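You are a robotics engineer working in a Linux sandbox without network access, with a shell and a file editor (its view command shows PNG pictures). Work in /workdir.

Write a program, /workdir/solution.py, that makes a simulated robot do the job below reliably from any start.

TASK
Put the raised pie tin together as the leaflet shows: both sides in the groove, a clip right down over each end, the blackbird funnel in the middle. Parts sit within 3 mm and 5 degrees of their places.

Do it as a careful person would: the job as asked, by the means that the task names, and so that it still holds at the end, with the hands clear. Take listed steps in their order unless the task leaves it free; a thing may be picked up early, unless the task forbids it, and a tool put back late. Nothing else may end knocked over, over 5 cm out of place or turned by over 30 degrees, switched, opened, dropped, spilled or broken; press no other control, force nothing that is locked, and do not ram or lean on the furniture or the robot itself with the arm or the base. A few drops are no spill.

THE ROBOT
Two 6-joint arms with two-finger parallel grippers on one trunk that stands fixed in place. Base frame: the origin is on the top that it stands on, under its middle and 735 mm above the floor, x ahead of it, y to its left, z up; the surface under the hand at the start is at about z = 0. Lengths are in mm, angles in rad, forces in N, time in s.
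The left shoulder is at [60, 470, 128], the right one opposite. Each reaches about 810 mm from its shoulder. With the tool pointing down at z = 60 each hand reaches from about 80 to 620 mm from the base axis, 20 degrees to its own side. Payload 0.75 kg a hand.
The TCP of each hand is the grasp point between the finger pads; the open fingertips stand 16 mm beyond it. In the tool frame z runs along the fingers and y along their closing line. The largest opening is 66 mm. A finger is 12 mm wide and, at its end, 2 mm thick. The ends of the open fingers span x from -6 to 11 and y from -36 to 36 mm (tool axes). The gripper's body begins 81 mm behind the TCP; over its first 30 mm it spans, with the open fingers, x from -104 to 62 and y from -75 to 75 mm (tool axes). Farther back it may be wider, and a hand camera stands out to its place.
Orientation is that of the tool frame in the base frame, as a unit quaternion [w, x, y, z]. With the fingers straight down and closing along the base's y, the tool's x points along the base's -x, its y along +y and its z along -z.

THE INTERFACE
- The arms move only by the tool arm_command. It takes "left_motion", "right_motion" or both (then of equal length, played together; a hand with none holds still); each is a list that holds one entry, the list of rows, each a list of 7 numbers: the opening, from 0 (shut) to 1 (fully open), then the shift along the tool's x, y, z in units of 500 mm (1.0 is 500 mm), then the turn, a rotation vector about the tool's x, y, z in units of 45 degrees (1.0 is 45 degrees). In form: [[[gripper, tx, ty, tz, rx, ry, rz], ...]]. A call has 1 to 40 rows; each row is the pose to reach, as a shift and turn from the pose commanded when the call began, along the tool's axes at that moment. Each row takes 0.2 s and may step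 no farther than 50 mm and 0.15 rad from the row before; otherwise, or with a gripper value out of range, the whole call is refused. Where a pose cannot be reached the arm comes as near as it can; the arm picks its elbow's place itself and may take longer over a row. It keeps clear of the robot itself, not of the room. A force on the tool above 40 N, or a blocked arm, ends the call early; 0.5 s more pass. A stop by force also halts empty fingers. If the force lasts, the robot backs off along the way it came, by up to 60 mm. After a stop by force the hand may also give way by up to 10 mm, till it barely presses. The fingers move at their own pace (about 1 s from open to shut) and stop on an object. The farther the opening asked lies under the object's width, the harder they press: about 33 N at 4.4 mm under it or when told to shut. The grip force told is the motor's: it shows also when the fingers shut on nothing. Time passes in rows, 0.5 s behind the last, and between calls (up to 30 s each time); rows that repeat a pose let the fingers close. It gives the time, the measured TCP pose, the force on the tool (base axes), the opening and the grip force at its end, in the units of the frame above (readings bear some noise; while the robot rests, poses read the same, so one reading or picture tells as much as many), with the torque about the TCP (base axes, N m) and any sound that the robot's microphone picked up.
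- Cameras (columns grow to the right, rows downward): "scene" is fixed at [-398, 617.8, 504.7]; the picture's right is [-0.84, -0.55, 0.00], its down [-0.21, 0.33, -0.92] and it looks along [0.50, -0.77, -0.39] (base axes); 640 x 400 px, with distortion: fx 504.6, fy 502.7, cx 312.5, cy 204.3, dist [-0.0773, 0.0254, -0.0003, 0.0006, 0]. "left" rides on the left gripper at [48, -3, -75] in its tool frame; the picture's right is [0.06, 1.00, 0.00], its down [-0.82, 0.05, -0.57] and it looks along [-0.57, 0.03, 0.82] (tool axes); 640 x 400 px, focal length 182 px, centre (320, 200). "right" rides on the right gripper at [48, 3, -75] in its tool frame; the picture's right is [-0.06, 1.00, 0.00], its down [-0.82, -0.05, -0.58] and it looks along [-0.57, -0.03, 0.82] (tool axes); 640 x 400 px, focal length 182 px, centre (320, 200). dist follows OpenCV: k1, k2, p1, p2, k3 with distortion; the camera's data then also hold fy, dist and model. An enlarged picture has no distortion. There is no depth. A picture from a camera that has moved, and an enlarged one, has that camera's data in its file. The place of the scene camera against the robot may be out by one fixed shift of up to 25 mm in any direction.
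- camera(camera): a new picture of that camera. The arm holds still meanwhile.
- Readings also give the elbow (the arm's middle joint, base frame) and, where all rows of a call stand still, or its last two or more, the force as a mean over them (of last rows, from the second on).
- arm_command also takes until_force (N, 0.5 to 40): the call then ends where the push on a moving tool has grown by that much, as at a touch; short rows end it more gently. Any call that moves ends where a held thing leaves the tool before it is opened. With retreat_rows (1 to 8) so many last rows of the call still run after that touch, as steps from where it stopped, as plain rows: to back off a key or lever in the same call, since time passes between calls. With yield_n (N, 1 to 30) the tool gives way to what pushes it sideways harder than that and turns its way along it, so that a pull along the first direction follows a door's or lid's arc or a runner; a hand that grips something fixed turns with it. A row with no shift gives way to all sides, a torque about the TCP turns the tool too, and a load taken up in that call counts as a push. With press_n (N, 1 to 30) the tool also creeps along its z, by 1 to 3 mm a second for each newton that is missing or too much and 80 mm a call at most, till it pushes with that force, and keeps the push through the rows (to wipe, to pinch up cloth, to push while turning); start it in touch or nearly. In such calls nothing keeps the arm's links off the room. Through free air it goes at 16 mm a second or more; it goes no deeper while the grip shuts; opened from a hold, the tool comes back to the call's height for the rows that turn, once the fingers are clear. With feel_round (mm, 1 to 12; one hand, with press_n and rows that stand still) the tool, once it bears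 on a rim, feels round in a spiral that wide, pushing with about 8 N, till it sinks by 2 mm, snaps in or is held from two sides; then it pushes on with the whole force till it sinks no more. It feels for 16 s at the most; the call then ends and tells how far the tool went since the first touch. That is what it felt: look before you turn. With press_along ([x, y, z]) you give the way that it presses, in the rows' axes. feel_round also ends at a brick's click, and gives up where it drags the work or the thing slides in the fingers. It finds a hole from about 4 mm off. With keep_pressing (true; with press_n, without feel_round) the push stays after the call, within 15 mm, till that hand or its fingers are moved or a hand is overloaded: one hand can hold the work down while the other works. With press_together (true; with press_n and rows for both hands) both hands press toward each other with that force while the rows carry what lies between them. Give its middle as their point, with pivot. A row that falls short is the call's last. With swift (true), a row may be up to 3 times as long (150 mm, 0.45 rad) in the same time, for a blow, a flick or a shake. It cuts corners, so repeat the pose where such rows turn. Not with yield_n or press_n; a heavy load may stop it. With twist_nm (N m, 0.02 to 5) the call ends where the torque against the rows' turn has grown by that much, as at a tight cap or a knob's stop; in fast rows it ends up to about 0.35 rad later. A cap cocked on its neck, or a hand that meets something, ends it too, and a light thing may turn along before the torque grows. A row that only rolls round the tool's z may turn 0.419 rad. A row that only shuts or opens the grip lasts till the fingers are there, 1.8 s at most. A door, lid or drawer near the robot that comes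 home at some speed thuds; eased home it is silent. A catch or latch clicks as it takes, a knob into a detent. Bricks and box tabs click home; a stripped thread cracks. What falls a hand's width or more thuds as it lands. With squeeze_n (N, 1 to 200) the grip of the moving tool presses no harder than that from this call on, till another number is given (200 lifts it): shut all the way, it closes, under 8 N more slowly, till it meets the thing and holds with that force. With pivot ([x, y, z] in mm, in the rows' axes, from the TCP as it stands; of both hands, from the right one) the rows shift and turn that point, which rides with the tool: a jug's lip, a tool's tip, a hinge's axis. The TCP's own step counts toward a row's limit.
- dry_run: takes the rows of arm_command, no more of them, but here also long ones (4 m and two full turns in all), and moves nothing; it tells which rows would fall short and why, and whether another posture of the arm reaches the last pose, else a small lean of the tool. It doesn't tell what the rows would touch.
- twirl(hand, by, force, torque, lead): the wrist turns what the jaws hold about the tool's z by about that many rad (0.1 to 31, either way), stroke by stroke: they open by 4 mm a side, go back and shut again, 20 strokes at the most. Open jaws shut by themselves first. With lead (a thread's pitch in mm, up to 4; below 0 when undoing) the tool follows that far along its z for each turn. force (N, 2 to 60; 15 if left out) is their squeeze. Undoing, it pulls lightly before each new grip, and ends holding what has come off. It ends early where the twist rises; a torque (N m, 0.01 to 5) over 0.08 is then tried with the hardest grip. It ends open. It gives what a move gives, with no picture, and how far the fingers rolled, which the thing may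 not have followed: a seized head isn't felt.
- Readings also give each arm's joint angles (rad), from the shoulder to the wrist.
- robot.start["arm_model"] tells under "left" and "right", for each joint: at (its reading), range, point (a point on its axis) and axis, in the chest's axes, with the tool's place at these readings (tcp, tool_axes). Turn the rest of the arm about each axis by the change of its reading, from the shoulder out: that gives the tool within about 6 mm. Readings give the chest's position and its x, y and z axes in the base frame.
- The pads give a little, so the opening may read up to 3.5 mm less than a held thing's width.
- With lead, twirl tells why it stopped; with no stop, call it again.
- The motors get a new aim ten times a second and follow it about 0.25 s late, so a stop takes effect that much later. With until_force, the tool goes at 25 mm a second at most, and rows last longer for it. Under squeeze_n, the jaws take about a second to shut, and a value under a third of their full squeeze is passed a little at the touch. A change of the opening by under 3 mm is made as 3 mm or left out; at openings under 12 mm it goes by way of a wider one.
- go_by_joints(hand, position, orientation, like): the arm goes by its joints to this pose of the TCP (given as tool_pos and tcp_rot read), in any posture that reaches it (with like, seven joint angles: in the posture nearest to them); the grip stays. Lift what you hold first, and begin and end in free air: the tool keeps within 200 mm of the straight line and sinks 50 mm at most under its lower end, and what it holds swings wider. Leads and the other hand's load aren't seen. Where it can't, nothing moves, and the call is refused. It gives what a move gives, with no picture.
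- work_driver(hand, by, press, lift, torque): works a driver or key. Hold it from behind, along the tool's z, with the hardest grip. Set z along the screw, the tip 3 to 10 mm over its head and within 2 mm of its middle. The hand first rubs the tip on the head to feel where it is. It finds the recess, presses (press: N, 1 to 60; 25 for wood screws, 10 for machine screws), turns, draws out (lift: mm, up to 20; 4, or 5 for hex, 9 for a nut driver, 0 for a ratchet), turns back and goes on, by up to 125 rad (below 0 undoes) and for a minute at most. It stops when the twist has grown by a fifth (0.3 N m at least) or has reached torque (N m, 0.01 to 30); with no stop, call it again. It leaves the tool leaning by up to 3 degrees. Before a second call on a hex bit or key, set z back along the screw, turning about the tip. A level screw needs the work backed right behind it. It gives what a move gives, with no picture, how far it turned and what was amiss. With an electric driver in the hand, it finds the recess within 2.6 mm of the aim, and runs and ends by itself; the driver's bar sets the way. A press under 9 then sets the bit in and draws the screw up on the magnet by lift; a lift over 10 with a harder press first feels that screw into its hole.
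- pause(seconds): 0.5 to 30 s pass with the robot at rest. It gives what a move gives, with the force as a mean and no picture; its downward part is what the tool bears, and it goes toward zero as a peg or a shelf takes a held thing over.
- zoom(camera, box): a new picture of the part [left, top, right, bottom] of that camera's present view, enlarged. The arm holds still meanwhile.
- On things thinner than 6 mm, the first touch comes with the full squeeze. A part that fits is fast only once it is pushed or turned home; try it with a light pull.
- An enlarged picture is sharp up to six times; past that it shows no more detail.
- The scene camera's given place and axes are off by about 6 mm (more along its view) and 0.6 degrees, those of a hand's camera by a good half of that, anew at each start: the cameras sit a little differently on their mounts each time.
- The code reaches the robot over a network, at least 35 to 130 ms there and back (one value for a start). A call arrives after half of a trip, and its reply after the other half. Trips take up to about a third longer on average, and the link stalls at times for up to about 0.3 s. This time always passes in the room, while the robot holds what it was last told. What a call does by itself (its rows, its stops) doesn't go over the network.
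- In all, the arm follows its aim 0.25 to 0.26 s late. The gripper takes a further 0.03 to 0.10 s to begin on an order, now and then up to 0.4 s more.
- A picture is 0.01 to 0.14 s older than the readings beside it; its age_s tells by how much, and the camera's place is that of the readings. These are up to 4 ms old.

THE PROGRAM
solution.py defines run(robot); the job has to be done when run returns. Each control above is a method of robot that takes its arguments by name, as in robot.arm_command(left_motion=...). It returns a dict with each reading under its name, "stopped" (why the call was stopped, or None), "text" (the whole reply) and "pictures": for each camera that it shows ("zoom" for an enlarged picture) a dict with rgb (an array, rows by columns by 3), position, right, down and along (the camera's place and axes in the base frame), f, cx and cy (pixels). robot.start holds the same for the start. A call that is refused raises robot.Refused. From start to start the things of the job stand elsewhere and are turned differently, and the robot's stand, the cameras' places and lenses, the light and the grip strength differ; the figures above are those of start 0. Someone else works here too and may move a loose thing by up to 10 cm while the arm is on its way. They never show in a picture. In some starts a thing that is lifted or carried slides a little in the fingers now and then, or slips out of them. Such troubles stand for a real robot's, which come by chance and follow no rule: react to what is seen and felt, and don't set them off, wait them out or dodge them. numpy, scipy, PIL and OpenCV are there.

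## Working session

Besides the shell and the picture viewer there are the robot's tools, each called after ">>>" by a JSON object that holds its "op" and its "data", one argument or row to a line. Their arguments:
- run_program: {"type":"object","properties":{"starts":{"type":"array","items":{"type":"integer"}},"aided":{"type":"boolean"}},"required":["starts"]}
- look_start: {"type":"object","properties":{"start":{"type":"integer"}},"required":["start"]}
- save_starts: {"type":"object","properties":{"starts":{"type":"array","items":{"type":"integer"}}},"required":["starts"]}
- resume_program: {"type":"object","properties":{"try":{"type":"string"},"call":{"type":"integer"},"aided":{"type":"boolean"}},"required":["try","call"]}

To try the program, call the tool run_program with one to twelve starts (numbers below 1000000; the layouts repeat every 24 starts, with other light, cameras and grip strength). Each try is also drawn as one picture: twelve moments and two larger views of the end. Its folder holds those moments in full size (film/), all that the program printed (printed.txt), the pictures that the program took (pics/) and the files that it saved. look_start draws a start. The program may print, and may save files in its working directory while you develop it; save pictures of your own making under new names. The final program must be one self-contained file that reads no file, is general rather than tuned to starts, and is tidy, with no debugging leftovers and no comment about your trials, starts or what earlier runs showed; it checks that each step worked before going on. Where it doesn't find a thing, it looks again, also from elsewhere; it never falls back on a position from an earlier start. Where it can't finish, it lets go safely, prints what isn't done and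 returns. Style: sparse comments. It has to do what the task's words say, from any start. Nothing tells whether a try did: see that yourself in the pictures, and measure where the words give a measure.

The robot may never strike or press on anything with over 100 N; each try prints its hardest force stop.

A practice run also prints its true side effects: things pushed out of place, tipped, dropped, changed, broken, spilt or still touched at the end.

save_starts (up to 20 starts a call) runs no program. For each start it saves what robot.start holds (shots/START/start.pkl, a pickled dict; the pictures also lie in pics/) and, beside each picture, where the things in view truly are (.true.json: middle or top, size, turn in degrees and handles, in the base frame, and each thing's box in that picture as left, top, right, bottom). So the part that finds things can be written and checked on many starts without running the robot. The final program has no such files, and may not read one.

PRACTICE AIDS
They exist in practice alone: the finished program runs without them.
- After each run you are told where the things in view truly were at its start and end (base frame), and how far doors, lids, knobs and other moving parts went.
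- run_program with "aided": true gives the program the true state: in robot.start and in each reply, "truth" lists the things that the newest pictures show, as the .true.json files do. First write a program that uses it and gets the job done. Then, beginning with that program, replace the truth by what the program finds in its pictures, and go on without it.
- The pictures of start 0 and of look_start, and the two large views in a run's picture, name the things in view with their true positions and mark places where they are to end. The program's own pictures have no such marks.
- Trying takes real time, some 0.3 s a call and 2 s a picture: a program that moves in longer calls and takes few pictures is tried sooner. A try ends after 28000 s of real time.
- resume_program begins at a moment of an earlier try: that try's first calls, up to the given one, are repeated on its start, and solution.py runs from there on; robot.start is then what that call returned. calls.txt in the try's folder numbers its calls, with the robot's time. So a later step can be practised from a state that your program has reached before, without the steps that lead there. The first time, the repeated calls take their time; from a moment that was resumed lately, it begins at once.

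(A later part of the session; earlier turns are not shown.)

View /workdir/pics/m_scene0.png

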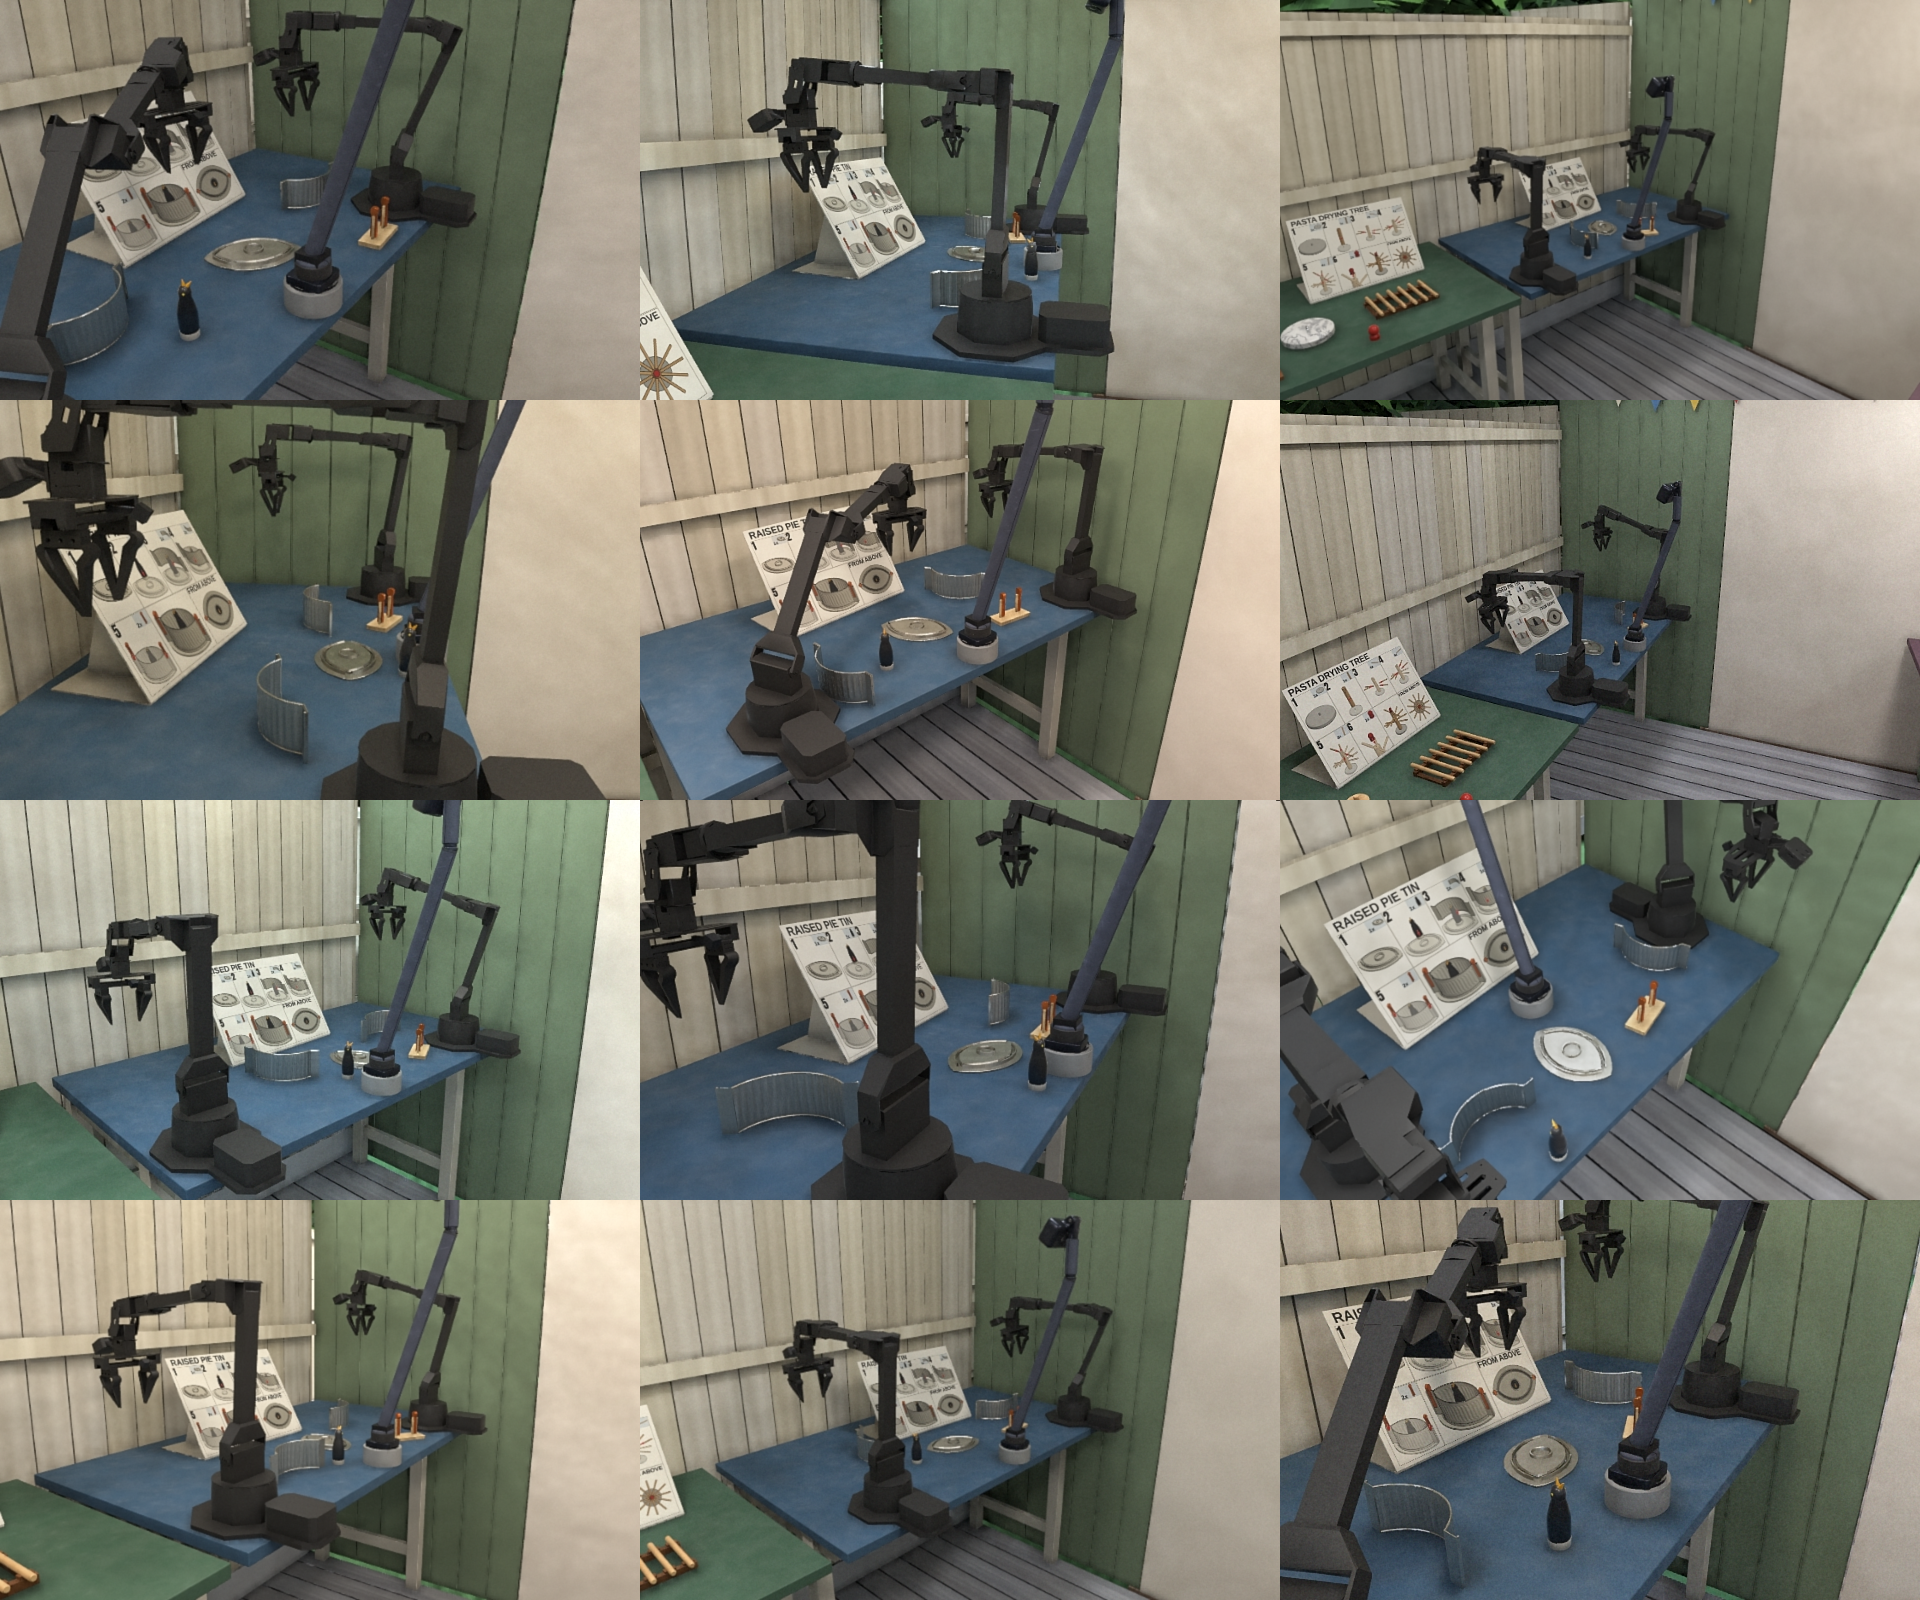

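View /workdir/pics/m_scene1.png

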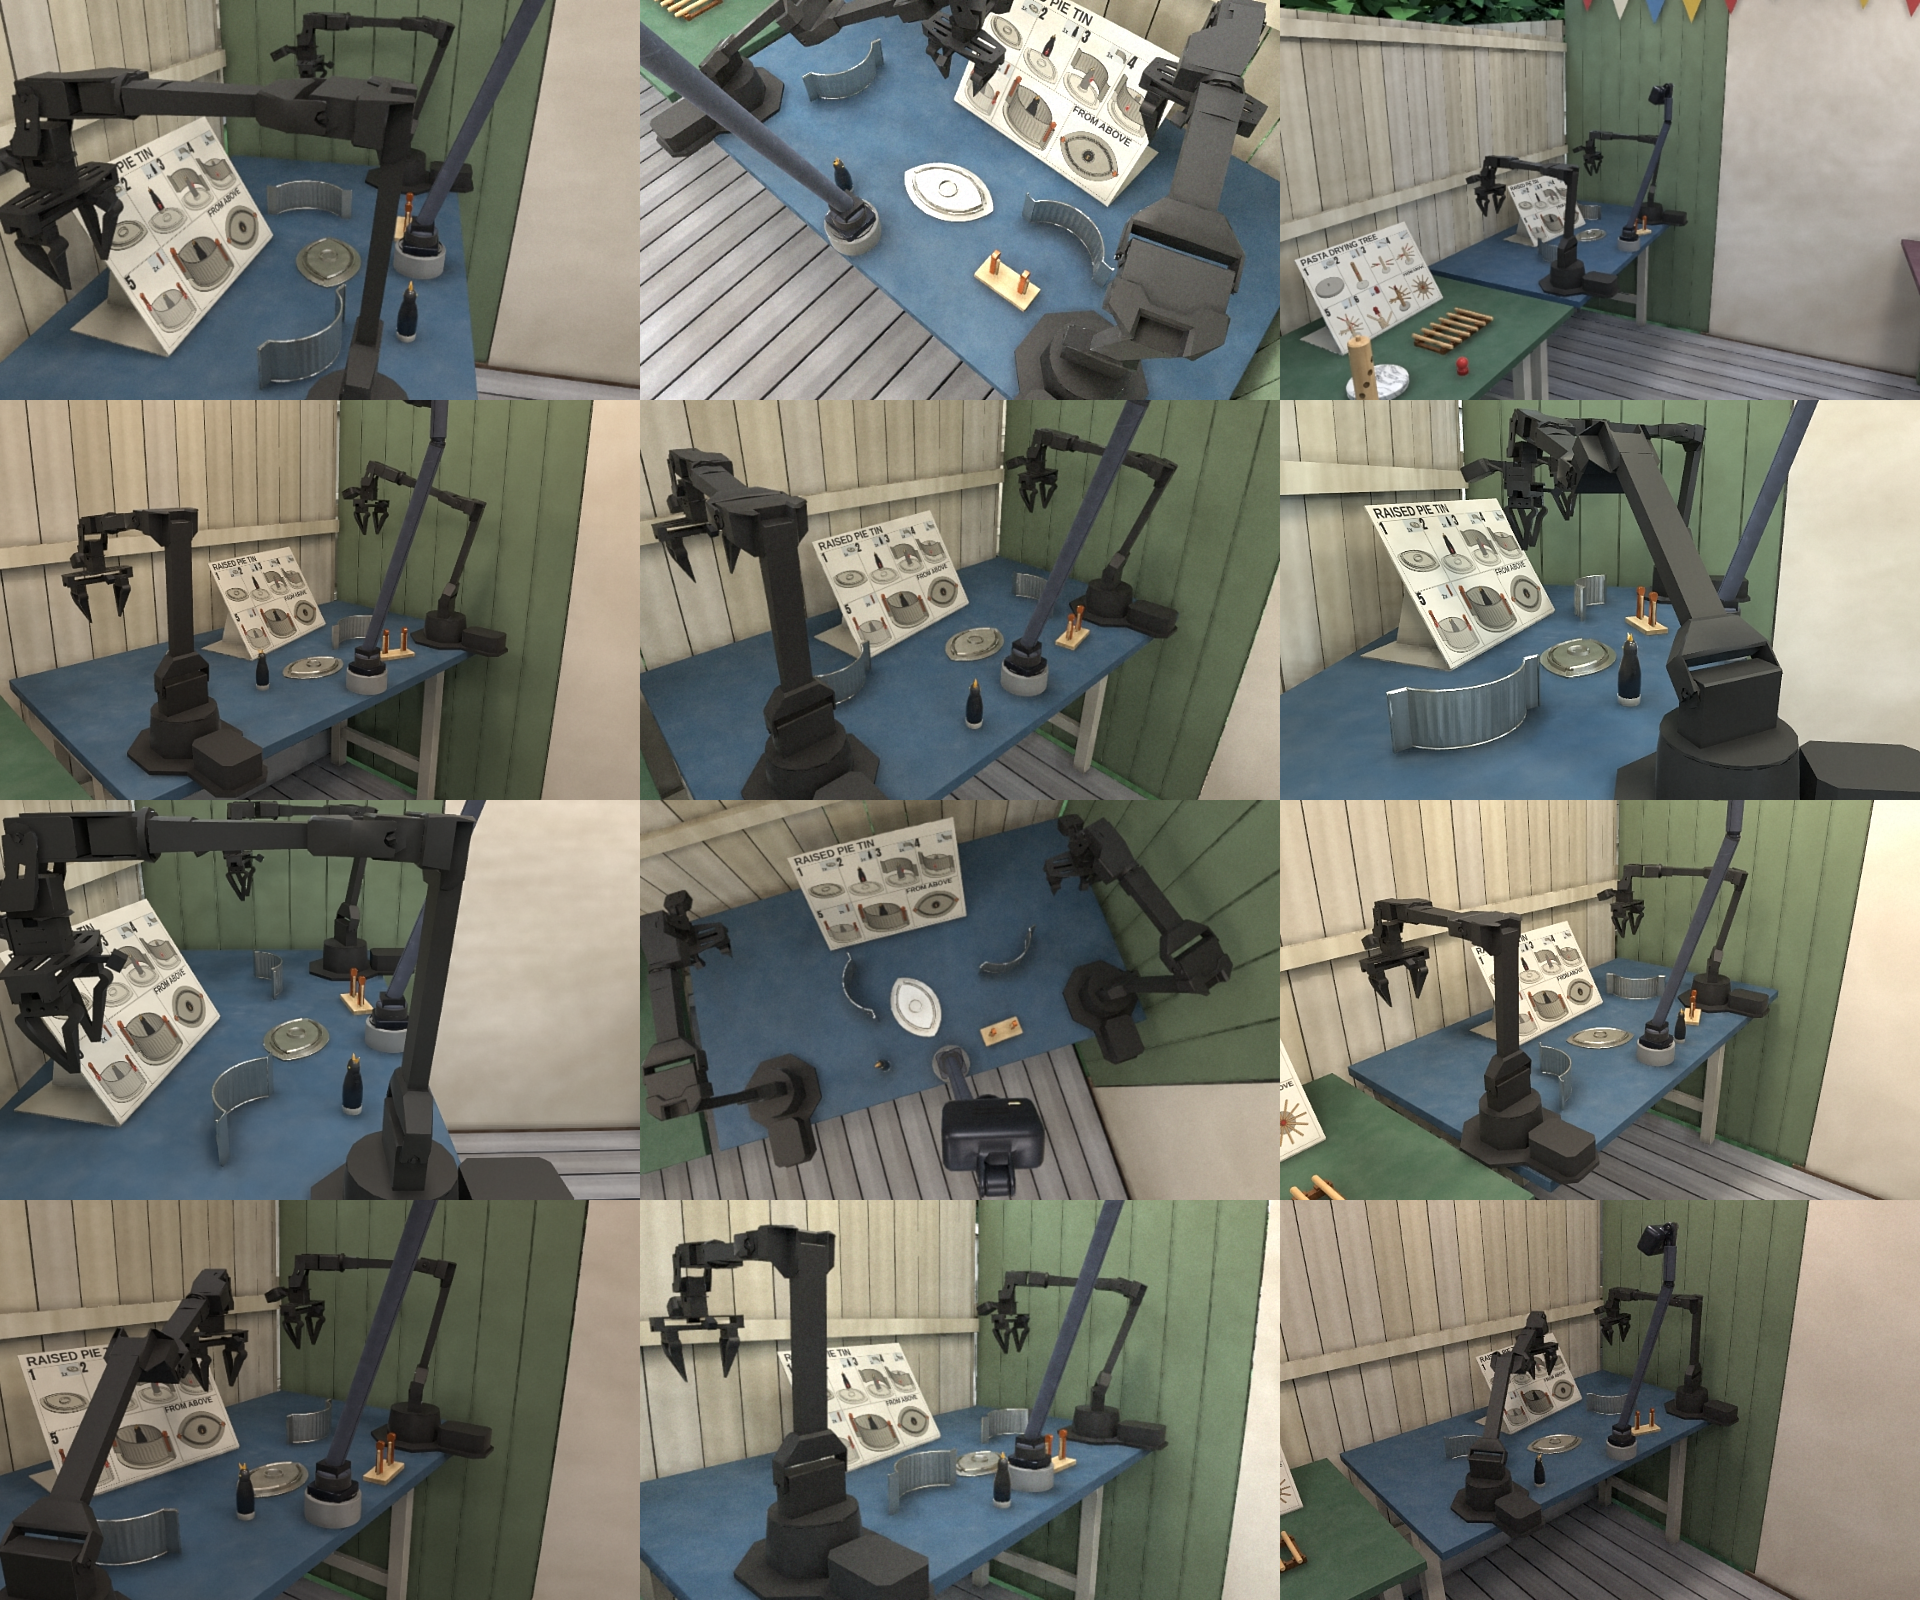

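View /workdir/pics/m_right0.png

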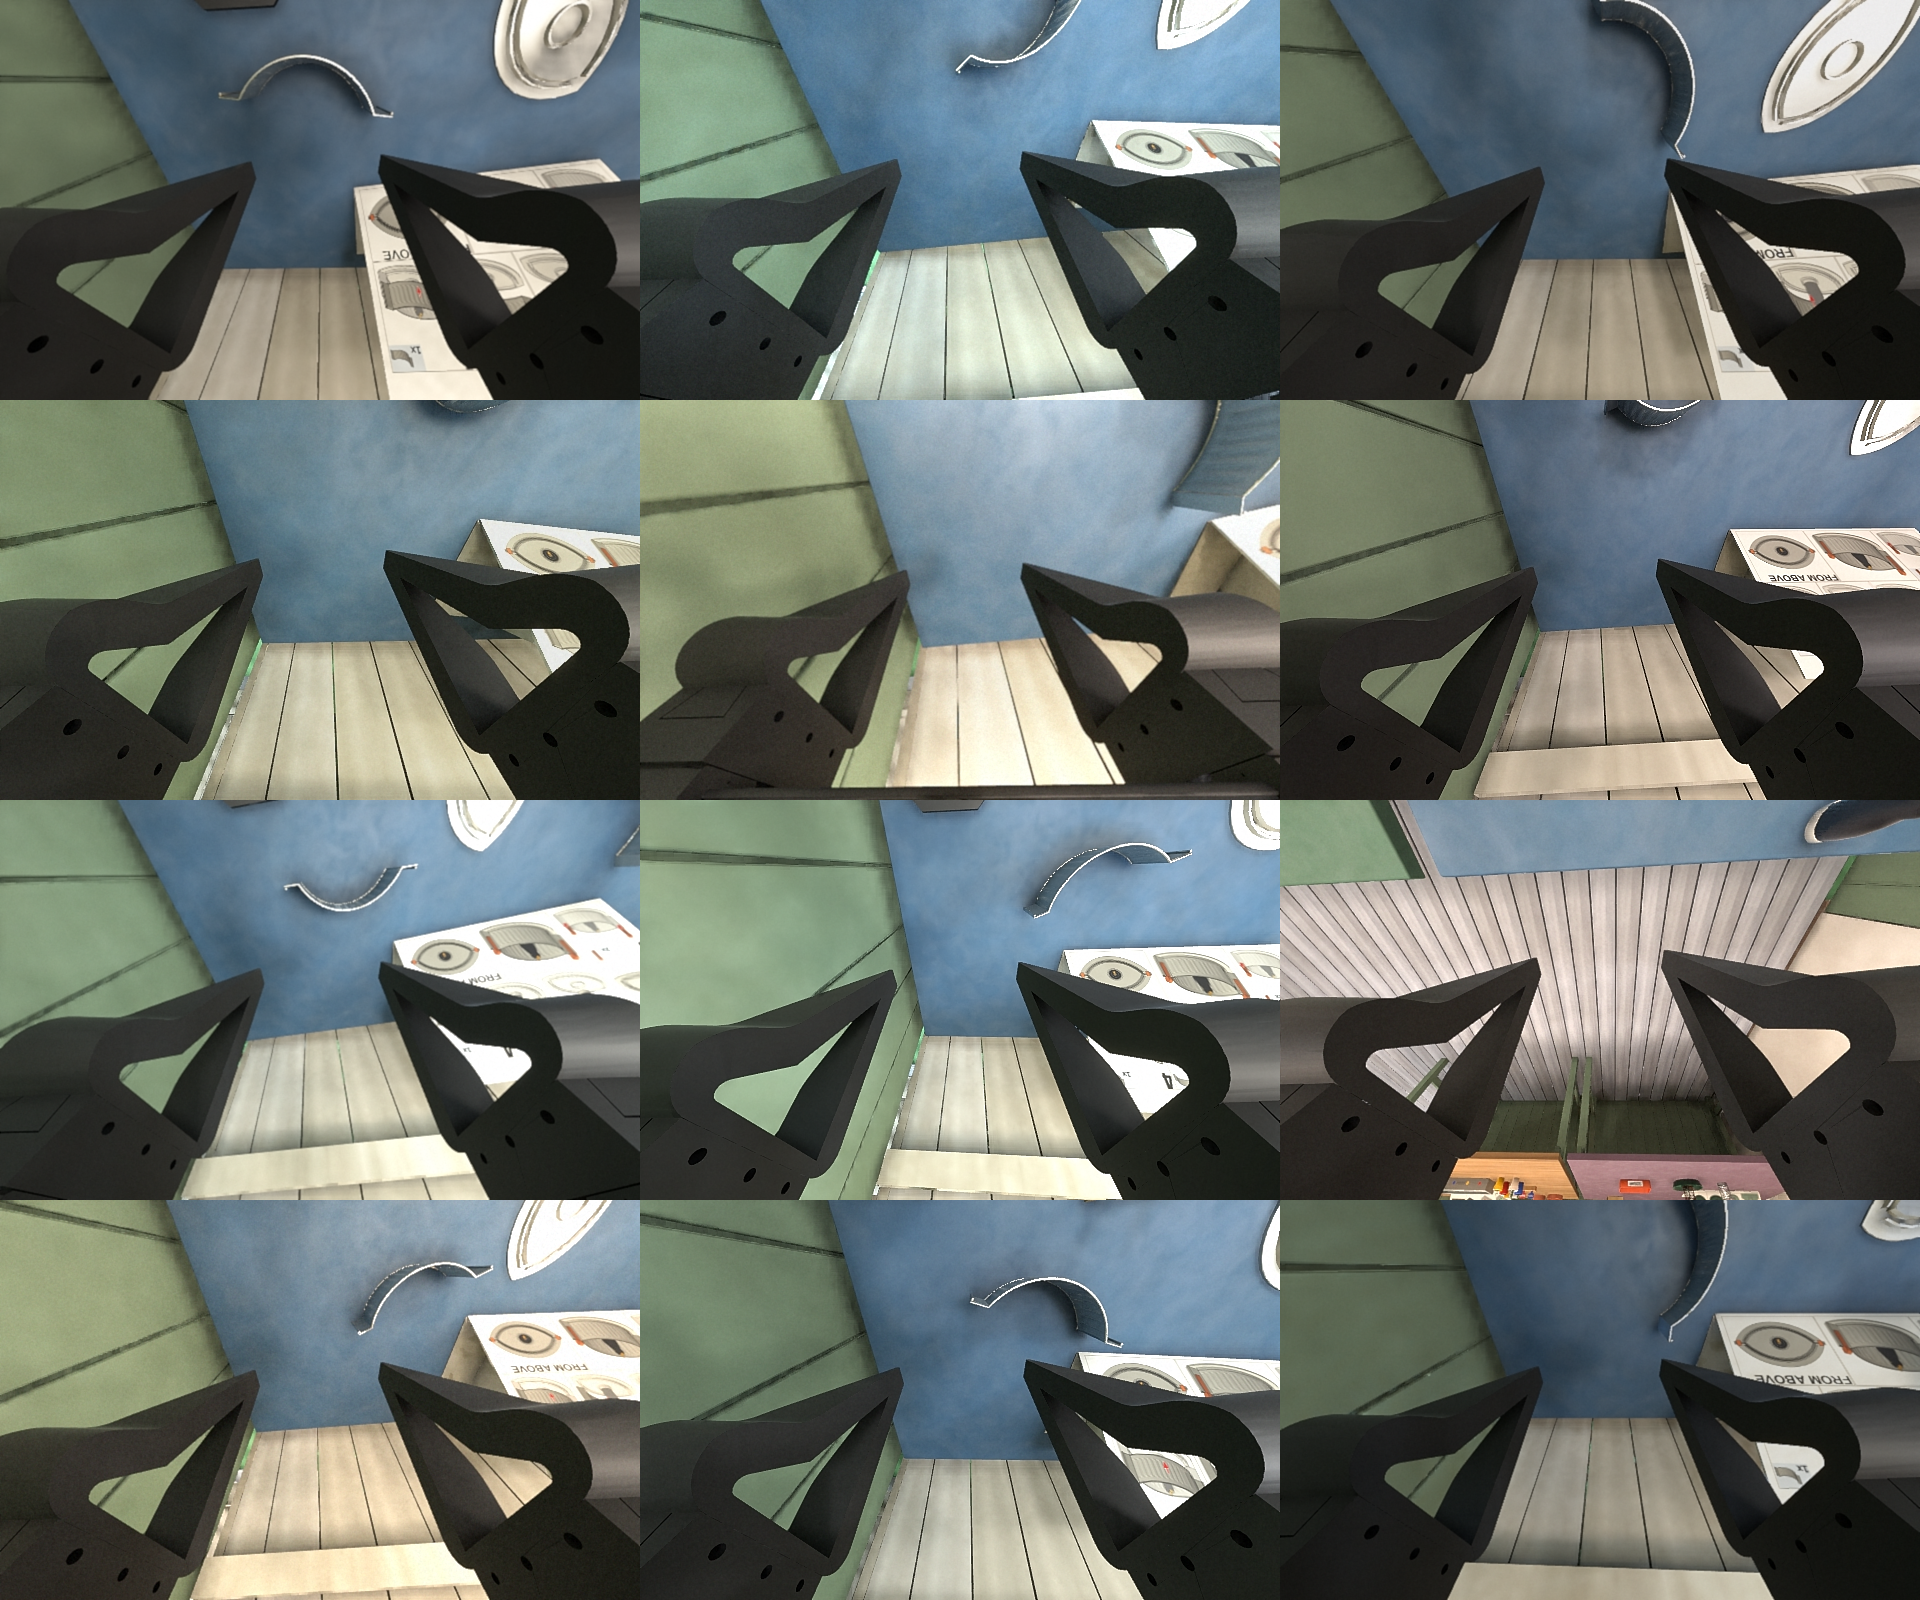

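```bash
cd /workdir; cat > solution.py <<'E'
import numpy as np, os, sys, time
def run(robot):
    print(os.getcwd(), sys.version, os.listdir('.'))
    print(robot.start.keys())
    print([m for m in dir(robot) if not m.startswith('_')])
    T=robot.start['truth']
    print(T)
    import json
    things = T['things'] if isinstance(T,dict) and 'things' in T else T
    r=robot.camera(camera='scene')
    print(r['text']); print(r.keys()); print(r.get('truth'))
    for b in ([85,95,300,270],[90,100,200,200],[180,100,290,200],[110,170,310,280],[250,225,345,290],[100,240,270,360],[340,175,400,240],[325,220,375,315]):
        r=robot.zoom(camera='scene',box=b)
        p=r['pictures']['zoom']
        print({k:(v if k!='rgb' else v.shape) for k,v in p.items()})
E
```

```text
(no output)
```

>>> {"op": "run_program", "data": {
  "starts": [17],
  "aided": true
}}

```text
start 17: the program ran to its end; ended at 1 s after 9 calls; force stops 0; side effects: none; picture: runs/004_start17/film.png
truly, at the start (base frame, mm): pie tin base middle [253.0, 63.0, 9.0], turned 88.0 degrees; fluted tin side middle [333.0, 355.0, 38.0], turned 47.0 degrees; fluted tin side middle [283.0, -280.0, 38.0], turned -100.0 degrees; copper clip middle [124.0, -118.0, 50.0], turned -64.0 degrees; copper clip middle [150.0, -172.0, 50.0], turned -64.0 degrees; blackbird pie funnel middle [158.0, 238.0, 46.0], turned 21.0 degrees; leaflet middle [495.0, -67.0, 133.0], turned -103.0 degrees; clip holder middle [137.0, -145.0, 33.0], turned -64.0 degrees
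truly, at the end (base frame, mm): pie tin base middle [253.0, 63.0, 9.0], turned 88.0 degrees; fluted tin side middle [333.0, 355.0, 38.0], turned 47.0 degrees; fluted tin side middle [283.0, -280.0, 38.0], turned -100.0 degrees; copper clip middle [124.0, -118.0, 50.0], turned -64.0 degrees; copper clip middle [150.0, -172.0, 50.0], turned -64.0 degrees; blackbird pie funnel middle [158.0, 238.0, 46.0], turned 21.0 degrees; leaflet middle [495.0, -67.0, 133.0], turned -103.0 degrees; clip holder middle [137.0, -145.0, 33.0], turned -64.0 degrees
4.0, 'tilt': 0, 'foot_top_z': [16.0, 84.0]}, {'name': 'blackbird pie funnel', 'centre': [158.0, 238.0, 46.0], 'size': [33.0, 33.0, 92.0], 'yaw': 21.0, 'tilt': 0, 'foot_top_z': [0.0, 92.0]}, {'name': 'leaflet', 'centre': [495.0, -67.0, 133.0], 'size': [420.0, 193.0, 265.0], 'yaw': -103.0, 'tilt': 0, 'foot_top_z': [0.0, 265.0]}, {'name': 'clip holder', 'centre': [137.0, -145.0, 33.0], 'size': [110.0, 50.0, 66.0], 'yaw': -64.0, 'tilt': 0, 'foot_top_z': [0.0, 66.0]}]
{'position': array([138.4, 897.6, 306. ]), 'right': array([-0.9933, -0.1155,  0.    ]), 'down': array([-0.027 ,  0.2319, -0.9724]), 'along': array([ 0.1123, -0.9659, -0.2335]), 'f': 1119.5, 'cx': 591.1, 'cy': 247.8, 'age_s': 0.077, 'rgb': (397, 640, 3)}
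{'position': array([138.4, 897.6, 306. ]), 'right': array([-0.9933, -0.1155,  0.    ]), 'down': array([-0.027 ,  0.2319, -0.9724]), 'along': array([ 0.1123, -0.9659, -0.2335]), 'f': 1957.0, 'cx': 978.4, 'cy': 413.3, 'age_s': 0.09, 'rgb': (397, 640, 3)}
{'position': array([138.4, 897.6, 306. ]), 'right': array([-0.9933, -0.1155,  0.    ]), 'down': array([-0.027 ,  0.2319, -0.9724]), 'along': array([ 0.1123, -0.9659, -0.2335]), 'f': 1976.9, 'cx': 625.8, 'cy': 413.5, 'age_s': 0.07, 'rgb': (397, 640, 3)}
{'position': array([138.4, 897.6, 306. ]), 'right': array([-0.9933, -0.1155,  0.    ]), 'down': array([-0.027 ,  0.2319, -0.9724]), 'along': array([ 0.1123, -0.9659, -0.2335]), 'f': 1590.9, 'cx': 647.7, 'cy': 131.7, 'age_s': 0.084, 'rgb': (397, 640, 3)}
{'position': array([138.4, 897.6, 306. ]), 'right': array([-0.9933, -0.1155,  0.    ]), 'down': array([-0.027 ,  0.2319, -0.9724]), 'along': array([ 0.1123, -0.9659, -0.2335]), 'f': 3054.7, 'cx': 411.2, 'cy': -125.9, 'age_s': 0.097, 'rgb': (397, 640, 3)}
{'position': array([138.4, 897.6, 306. ]), 'right': array([-0.9933, -0.1155,  0.    ]), 'down': array([-0.027 ,  0.2319, -0.9724]), 'along': array([ 0.1123, -0.9659, -0.2335]), 'f': 1618.6, 'cx': 736.3, 'cy': -115.3, 'age_s': 0.078, 'rgb': (397, 640, 3)}
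{'position': array([138.4, 897.6, 306. ]), 'right': array([-0.9933, -0.1155,  0.    ]), 'down': array([-0.027 ,  0.2319, -0.9724]), 'along': array([ 0.1123, -0.9659, -0.2335]), 'f': 3062.8, 'cx': -29.7, 'cy': 178.8, 'age_s': 0.091, 'rgb': (397, 640, 3)}
{'position': array([138.4, 897.6, 306. ]), 'right': array([-0.9933, -0.1155,  0.    ]), 'down': array([-0.027 ,  0.2319, -0.9724]), 'along': array([ 0.1123, -0.9659, -0.2335]), 'f': 2086.6, 'cx': 164.1, 'cy': -65.1, 'age_s': 0.071, 'rgb': (397, 640, 3)}
```

```bash
cd /workdir; ls -R runs/004_start17 | head -60; cut -c1-600 runs/004_start17/printed.txt | head -40; cat runs/004_start17/calls.txt
```

```text
runs/004_start17:
calls.txt
film
film.png
pics
printed.txt
solution.py

runs/004_start17/film:
00_0s.png
01_0s.png
02_0s.png
03_0s.png
04_0s.png
05_0s.png
06_0s.png
07_0s.png
08_0s.png
09_1s.png
10_1s.png
11_1s.png

runs/004_start17/pics:
000_left.json
000_left.png
000_right.json
000_right.png
000_scene.json
000_scene.png
001_scene.json
001_scene.png
002_zoom.json
002_zoom.png
003_zoom.json
003_zoom.png
004_zoom.json
004_zoom.png
005_zoom.json
005_zoom.png
006_zoom.json
006_zoom.png
007_zoom.json
007_zoom.png
008_zoom.json
008_zoom.png
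009_zoom.json
009_zoom.png
/workdir/runs/004_start17 3.13.15 (main, Aug  5 2026, 12:25:43) [GCC 15.3.0] ['.link', 'solution.py', 'printed.txt', 'pics']
dict_keys(['stopped', 'text', 'time_s', 'left_tool_pos', 'left_tcp_rot', 'left_contact_force', 'left_moment', 'left_grip_width', 'left_finger_force', 'left_joint angles', 'left_elbow', 'right_tool_pos', 'right_tcp_rot', 'right_contact_force', 'right_moment', 'right_grip_width', 'right_finger_force', 'right_joint angles', 'right_elbow', 'chest position', 'chest axes', 'truth', 'pictures', 'arm_model'])
['Refused', 'start']
[{'name': 'pie tin base', 'centre': [253.0, 63.0, 9.0], 'size': [201.0, 133.0, 17.0], 'yaw': 88.0, 'tilt': 0, 'foot_top_z': [0.0, 17.0]}, {'name': 'fluted tin side', 'centre': [333.0, 355.0, 38.0], 'size': [204.0, 49.0, 75.0], 'yaw': 47.0, 'tilt': 0, 'foot_top_z': [0.0, 75.0]}, {'name': 'fluted tin side', 'centre': [283.0, -280.0, 38.0], 'size': [204.0, 49.0, 75.0], 'yaw': -100.0, 'tilt': 0, 'foot_top_z': [0.0, 75.0]}, {'name': 'copper clip', 'centre': [124.0, -118.0, 50.0], 'size': [9.0, 16.0, 68.0], 'yaw': -64.0, 'tilt': 0, 'foot_top_z': [16.0, 84.0]}, {'name': 'copper clip', 'centre': [150.
taken
dict_keys(['stopped', 'text', 'taken', 'truth', 'pictures'])
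[{'name': 'pie tin base', 'centre': [253.0, 63.0, 9.0], 'size': [201.0, 133.0, 17.0], 'yaw': 88.0, 'tilt': 0, 'foot_top_z': [0.0, 17.0]}, {'name': 'fluted tin side', 'centre': [333.0, 355.0, 38.0], 'size': [204.0, 49.0, 75.0], 'yaw': 47.0, 'tilt': 0, 'foot_top_z': [0.0, 75.0]}, {'name': 'fluted tin side', 'centre': [283.0, -280.0, 38.0], 'size': [204.0, 49.0, 75.0], 'yaw': -100.0, 'tilt': 0, 'foot_top_z': [0.0, 75.0]}, {'name': 'copper clip', 'centre': [124.0, -118.0, 50.0], 'size': [9.0, 16.0, 68.0], 'yaw': -64.0, 'tilt': 0, 'foot_top_z': [16.0, 84.0]}, {'name': 'copper clip', 'centre': [150.
{'position': array([138.4, 897.6, 306. ]), 'right': array([-0.9933, -0.1155,  0.    ]), 'down': array([-0.027 ,  0.2319, -0.9724]), 'along': array([ 0.1123, -0.9659, -0.2335]), 'f': 1119.5, 'cx': 591.1, 'cy': 247.8, 'age_s': 0.077, 'rgb': (397, 640, 3)}
{'position': array([138.4, 897.6, 306. ]), 'right': array([-0.9933, -0.1155,  0.    ]), 'down': array([-0.027 ,  0.2319, -0.9724]), 'along': array([ 0.1123, -0.9659, -0.2335]), 'f': 1957.0, 'cx': 978.4, 'cy': 413.3, 'age_s': 0.09, 'rgb': (397, 640, 3)}
{'position': array([138.4, 897.6, 306. ]), 'right': array([-0.9933, -0.1155,  0.    ]), 'down': array([-0.027 ,  0.2319, -0.9724]), 'along': array([ 0.1123, -0.9659, -0.2335]), 'f': 1976.9, 'cx': 625.8, 'cy': 413.5, 'age_s': 0.07, 'rgb': (397, 640, 3)}
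{'position': array([138.4, 897.6, 306. ]), 'right': array([-0.9933, -0.1155,  0.    ]), 'down': array([-0.027 ,  0.2319, -0.9724]), 'along': array([ 0.1123, -0.9659, -0.2335]), 'f': 1590.9, 'cx': 647.7, 'cy': 131.7, 'age_s': 0.084, 'rgb': (397, 640, 3)}
{'position': array([138.4, 897.6, 306. ]), 'right': array([-0.9933, -0.1155,  0.    ]), 'down': array([-0.027 ,  0.2319, -0.9724]), 'along': array([ 0.1123, -0.9659, -0.2335]), 'f': 3054.7, 'cx': 411.2, 'cy': -125.9, 'age_s': 0.097, 'rgb': (397, 640, 3)}
{'position': array([138.4, 897.6, 306. ]), 'right': array([-0.9933, -0.1155,  0.    ]), 'down': array([-0.027 ,  0.2319, -0.9724]), 'along': array([ 0.1123, -0.9659, -0.2335]), 'f': 1618.6, 'cx': 736.3, 'cy': -115.3, 'age_s': 0.078, 'rgb': (397, 640, 3)}
{'position': array([138.4, 897.6, 306. ]), 'right': array([-0.9933, -0.1155,  0.    ]), 'down': array([-0.027 ,  0.2319, -0.9724]), 'along': array([ 0.1123, -0.9659, -0.2335]), 'f': 3062.8, 'cx': -29.7, 'cy': 178.8, 'age_s': 0.091, 'rgb': (397, 640, 3)}
{'position': array([138.4, 897.6, 306. ]), 'right': array([-0.9933, -0.1155,  0.    ]), 'down': array([-0.027 ,  0.2319, -0.9724]), 'along': array([ 0.1123, -0.9659, -0.2335]), 'f': 2086.6, 'cx': 164.1, 'cy': -65.1, 'age_s': 0.071, 'rgb': (397, 640, 3)}
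1 0.1 s camera
2 0.1 s zoom
3 0.2 s zoom
4 0.3 s zoom
5 0.4 s zoom
6 0.5 s zoom
7 0.6 s zoom
8 0.6 s zoom
9 0.7 s zoom
```

```bash
cd /workdir; cat > mont.py <<'E'
import sys
from PIL import Image
def mont(files,out,cols=2,scale=1.0):
    ims=[Image.open(f).convert('RGB') if isinstance(f,str) else Image.fromarray(f) for f in files]
    if scale!=1: ims=[i.resize((int(i.width*scale),int(i.height*scale)),Image.LANCZOS) for i in ims]
    w=max(i.width for i in ims);h=max(i.height for i in ims)
    rows=(len(ims)+cols-1)//cols
    m=Image.new('RGB',(w*cols,h*rows))
    for k,i in enumerate(ims): m.paste(i,(w*(k%cols),h*(k//cols)))
    m.save(out)
if __name__=='__main__':
    mont(sys.argv[4:],sys.argv[1],int(sys.argv[2]),float(sys.argv[3]))
E
python3 mont.py pics/a.png 2 1 runs/004_start17/pics/00[2-9]_zoom.png
```

```text
(no output)
```

View /workdir/pics/a.png

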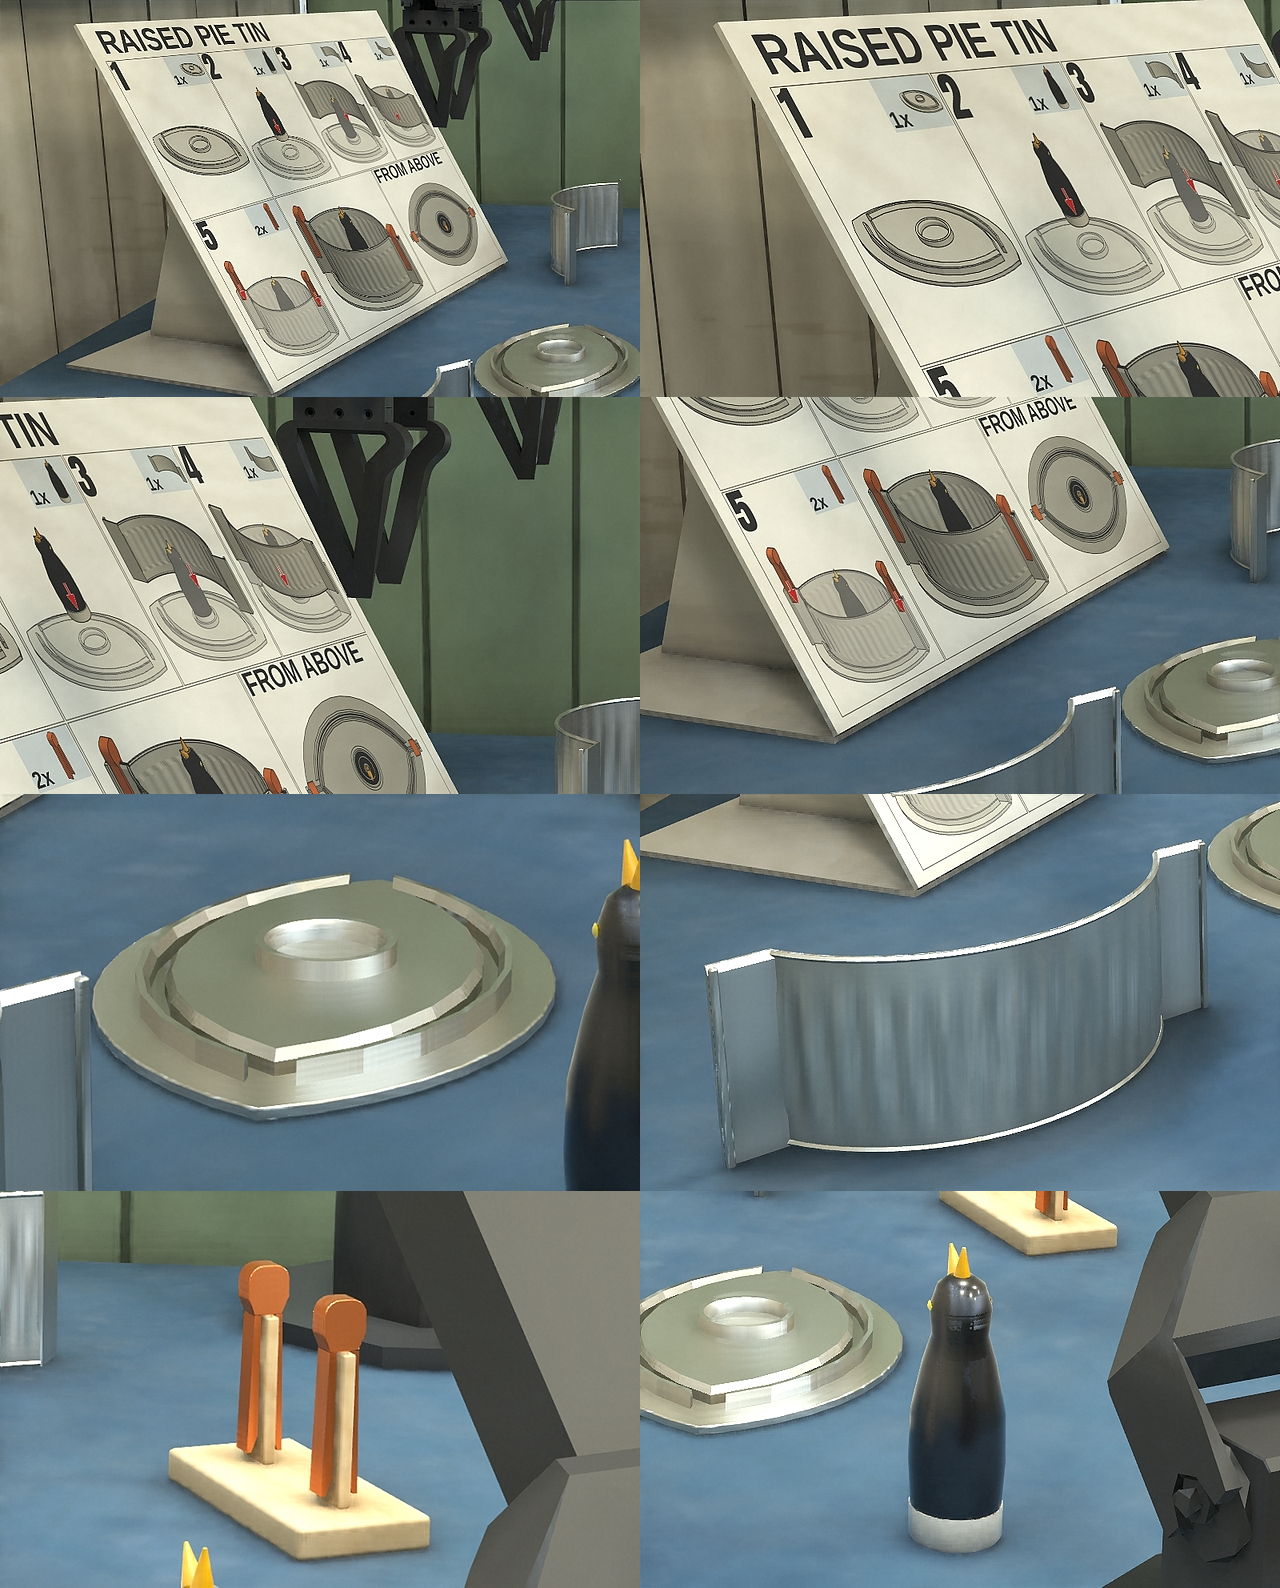

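```bash
cd /workdir; mkdir -p dev; cat > dev/explib.py <<'E'
import numpy as np, pickle
from scipy.spatial.transform import Rotation as Rot
np.set_printoptions(precision=2,suppress=True,linewidth=150)
def q2R(q): return Rot.from_quat([q[1],q[2],q[3],q[0]]).as_matrix()
def T_(R,p):
    T=np.eye(4);T[:3,:3]=R;T[:3,3]=p;return T
def Rz(a): return Rot.from_rotvec([0,0,np.radians(a)]).as_matrix()
def Ry(a): return Rot.from_rotvec([0,np.radians(a),0]).as_matrix()
def Rx(a): return Rot.from_rotvec([np.radians(a),0,0]).as_matrix()
DOWN=np.diag([-1.,1,-1])
def down(p,yaw=0,pitch=0,roll=0): return T_(Rz(yaw)@DOWN@Ry(pitch)@Rx(roll),p)
def diff(A,B):
    return B[:3,3]-A[:3,3], np.degrees(Rot.from_matrix(B[:3,:3]@A[:3,:3].T).as_rotvec())
class X:
    def __init__(s,robot):
        s.r=robot;s.last=dict(robot.start);s.g={'left':1.,'right':1.};s.log=[];s.n=0
        s.cmd={h:s.pose(h) for h in s.g}
    def pose(s,h): return T_(q2R(s.last[h+'_tcp_rot']),s.last[h+'_tool_pos'])
    def call(s,name,**k):
        r=getattr(s.r,name)(**k);s.n+=1
        if 'time_s' in r and 'left_tool_pos' in r: s.last=r
        s.log.append((s.n,name,k,{a:b for a,b in r.items()},{a:b for a,b in s.last.items() if a!='pictures'},{h:s.cmd[h].copy() for h in s.cmd}))
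        return r
    def rel(s,h,D,g=None,step=35,hold=0,**k):
        if g is not None: s.g[h]=g
        t=D[:3,3];w=Rot.from_matrix(D[:3,:3]).as_rotvec()
        n=int(max(1,np.ceil(np.linalg.norm(t)/step),np.ceil(np.linalg.norm(w)/0.13)))
        rows=[[s.g[h],*(t*i/n/500),*(w*i/n/(np.pi/4))] for i in list(range(1,n+1))+[n]*hold]
        s.cmd[h]=s.cmd[h]@D
        return s.call('arm_command',**{h+'_motion':[[[float(v) for v in r] for r in rows]]},**k)
    def go(s,h,T,**k):
        r=s.rel(h,np.linalg.inv(s.cmd[h])@T,**k)
        print(s.n,h,'go',T[:3,3],'err',*diff(s.cmd[h],s.pose(h)),'F',s.last[h+'_contact_force'],'t',s.last['time_s'],r['stopped'],list(r.get('pictures',{})))
        return r
    def cam(s,h): return s.call('camera',camera=h)
    def zoom(s,h,b): return s.call('zoom',camera=h,box=[int(v) for v in b])
    def save(s): pickle.dump(s.log,open('log.pkl','wb'))
E
cat > solution.py <<'E'
import sys; sys.path.insert(0,'/workdir/dev')
from explib import *
def run(robot):
    x=X(robot)
    th={t['name']:t for t in robot.start['truth']}
    b=np.array(th['pie tin base']['centre'])
    r=x.go('left',down([330,420,230]))
    print(r['text'])
    h='right'
    x.go(h,down([b[0],b[1]-60,200],90)); x.cam(h)
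    x.go(h,down([b[0],b[1]+0,120],90)); x.cam(h)
    x.go(h,down([b[0],b[1]+0,80],90,-25)); x.cam(h)
    for bx in ([160,0,480,200],[240,0,400,100],[240,80,400,180]): x.zoom(h,bx)
    x.go(h,down([b[0],b[1]+0,80],90,0)); x.cam(h)
    x.go(h,down([b[0],b[1]-20,80],0,0)); x.cam(h)
    x.go(h,down([b[0]+50,b[1]-20,80],0,0)); x.cam(h)
    for bx in ([0,0,320,200],[320,0,640,200],[160,0,480,200]): x.zoom(h,bx)
    x.go(h,down([b[0]+50,b[1]-20,80],0,0),g=0,hold=4); x.cam(h)
    x.zoom(h,[240,120,400,220])
    p=np.array([b[0],b[1]-60,100.])
    x.go(h,down(p,0,0))
    for d in ([1,0,0],)*5+([-1,0,0],)*7+([0,1,0],)*5+([0,-1,0],)*7+([0,0,1],)*5+([0,0,-1],)*7:
        p=p+2*np.array(d); x.go(h,down(p,0,0)); print('     ',x.last[h+'_tool_pos'],x.last[h+'_joint angles'])
    x.save()
E
```

```text
(no output)
```

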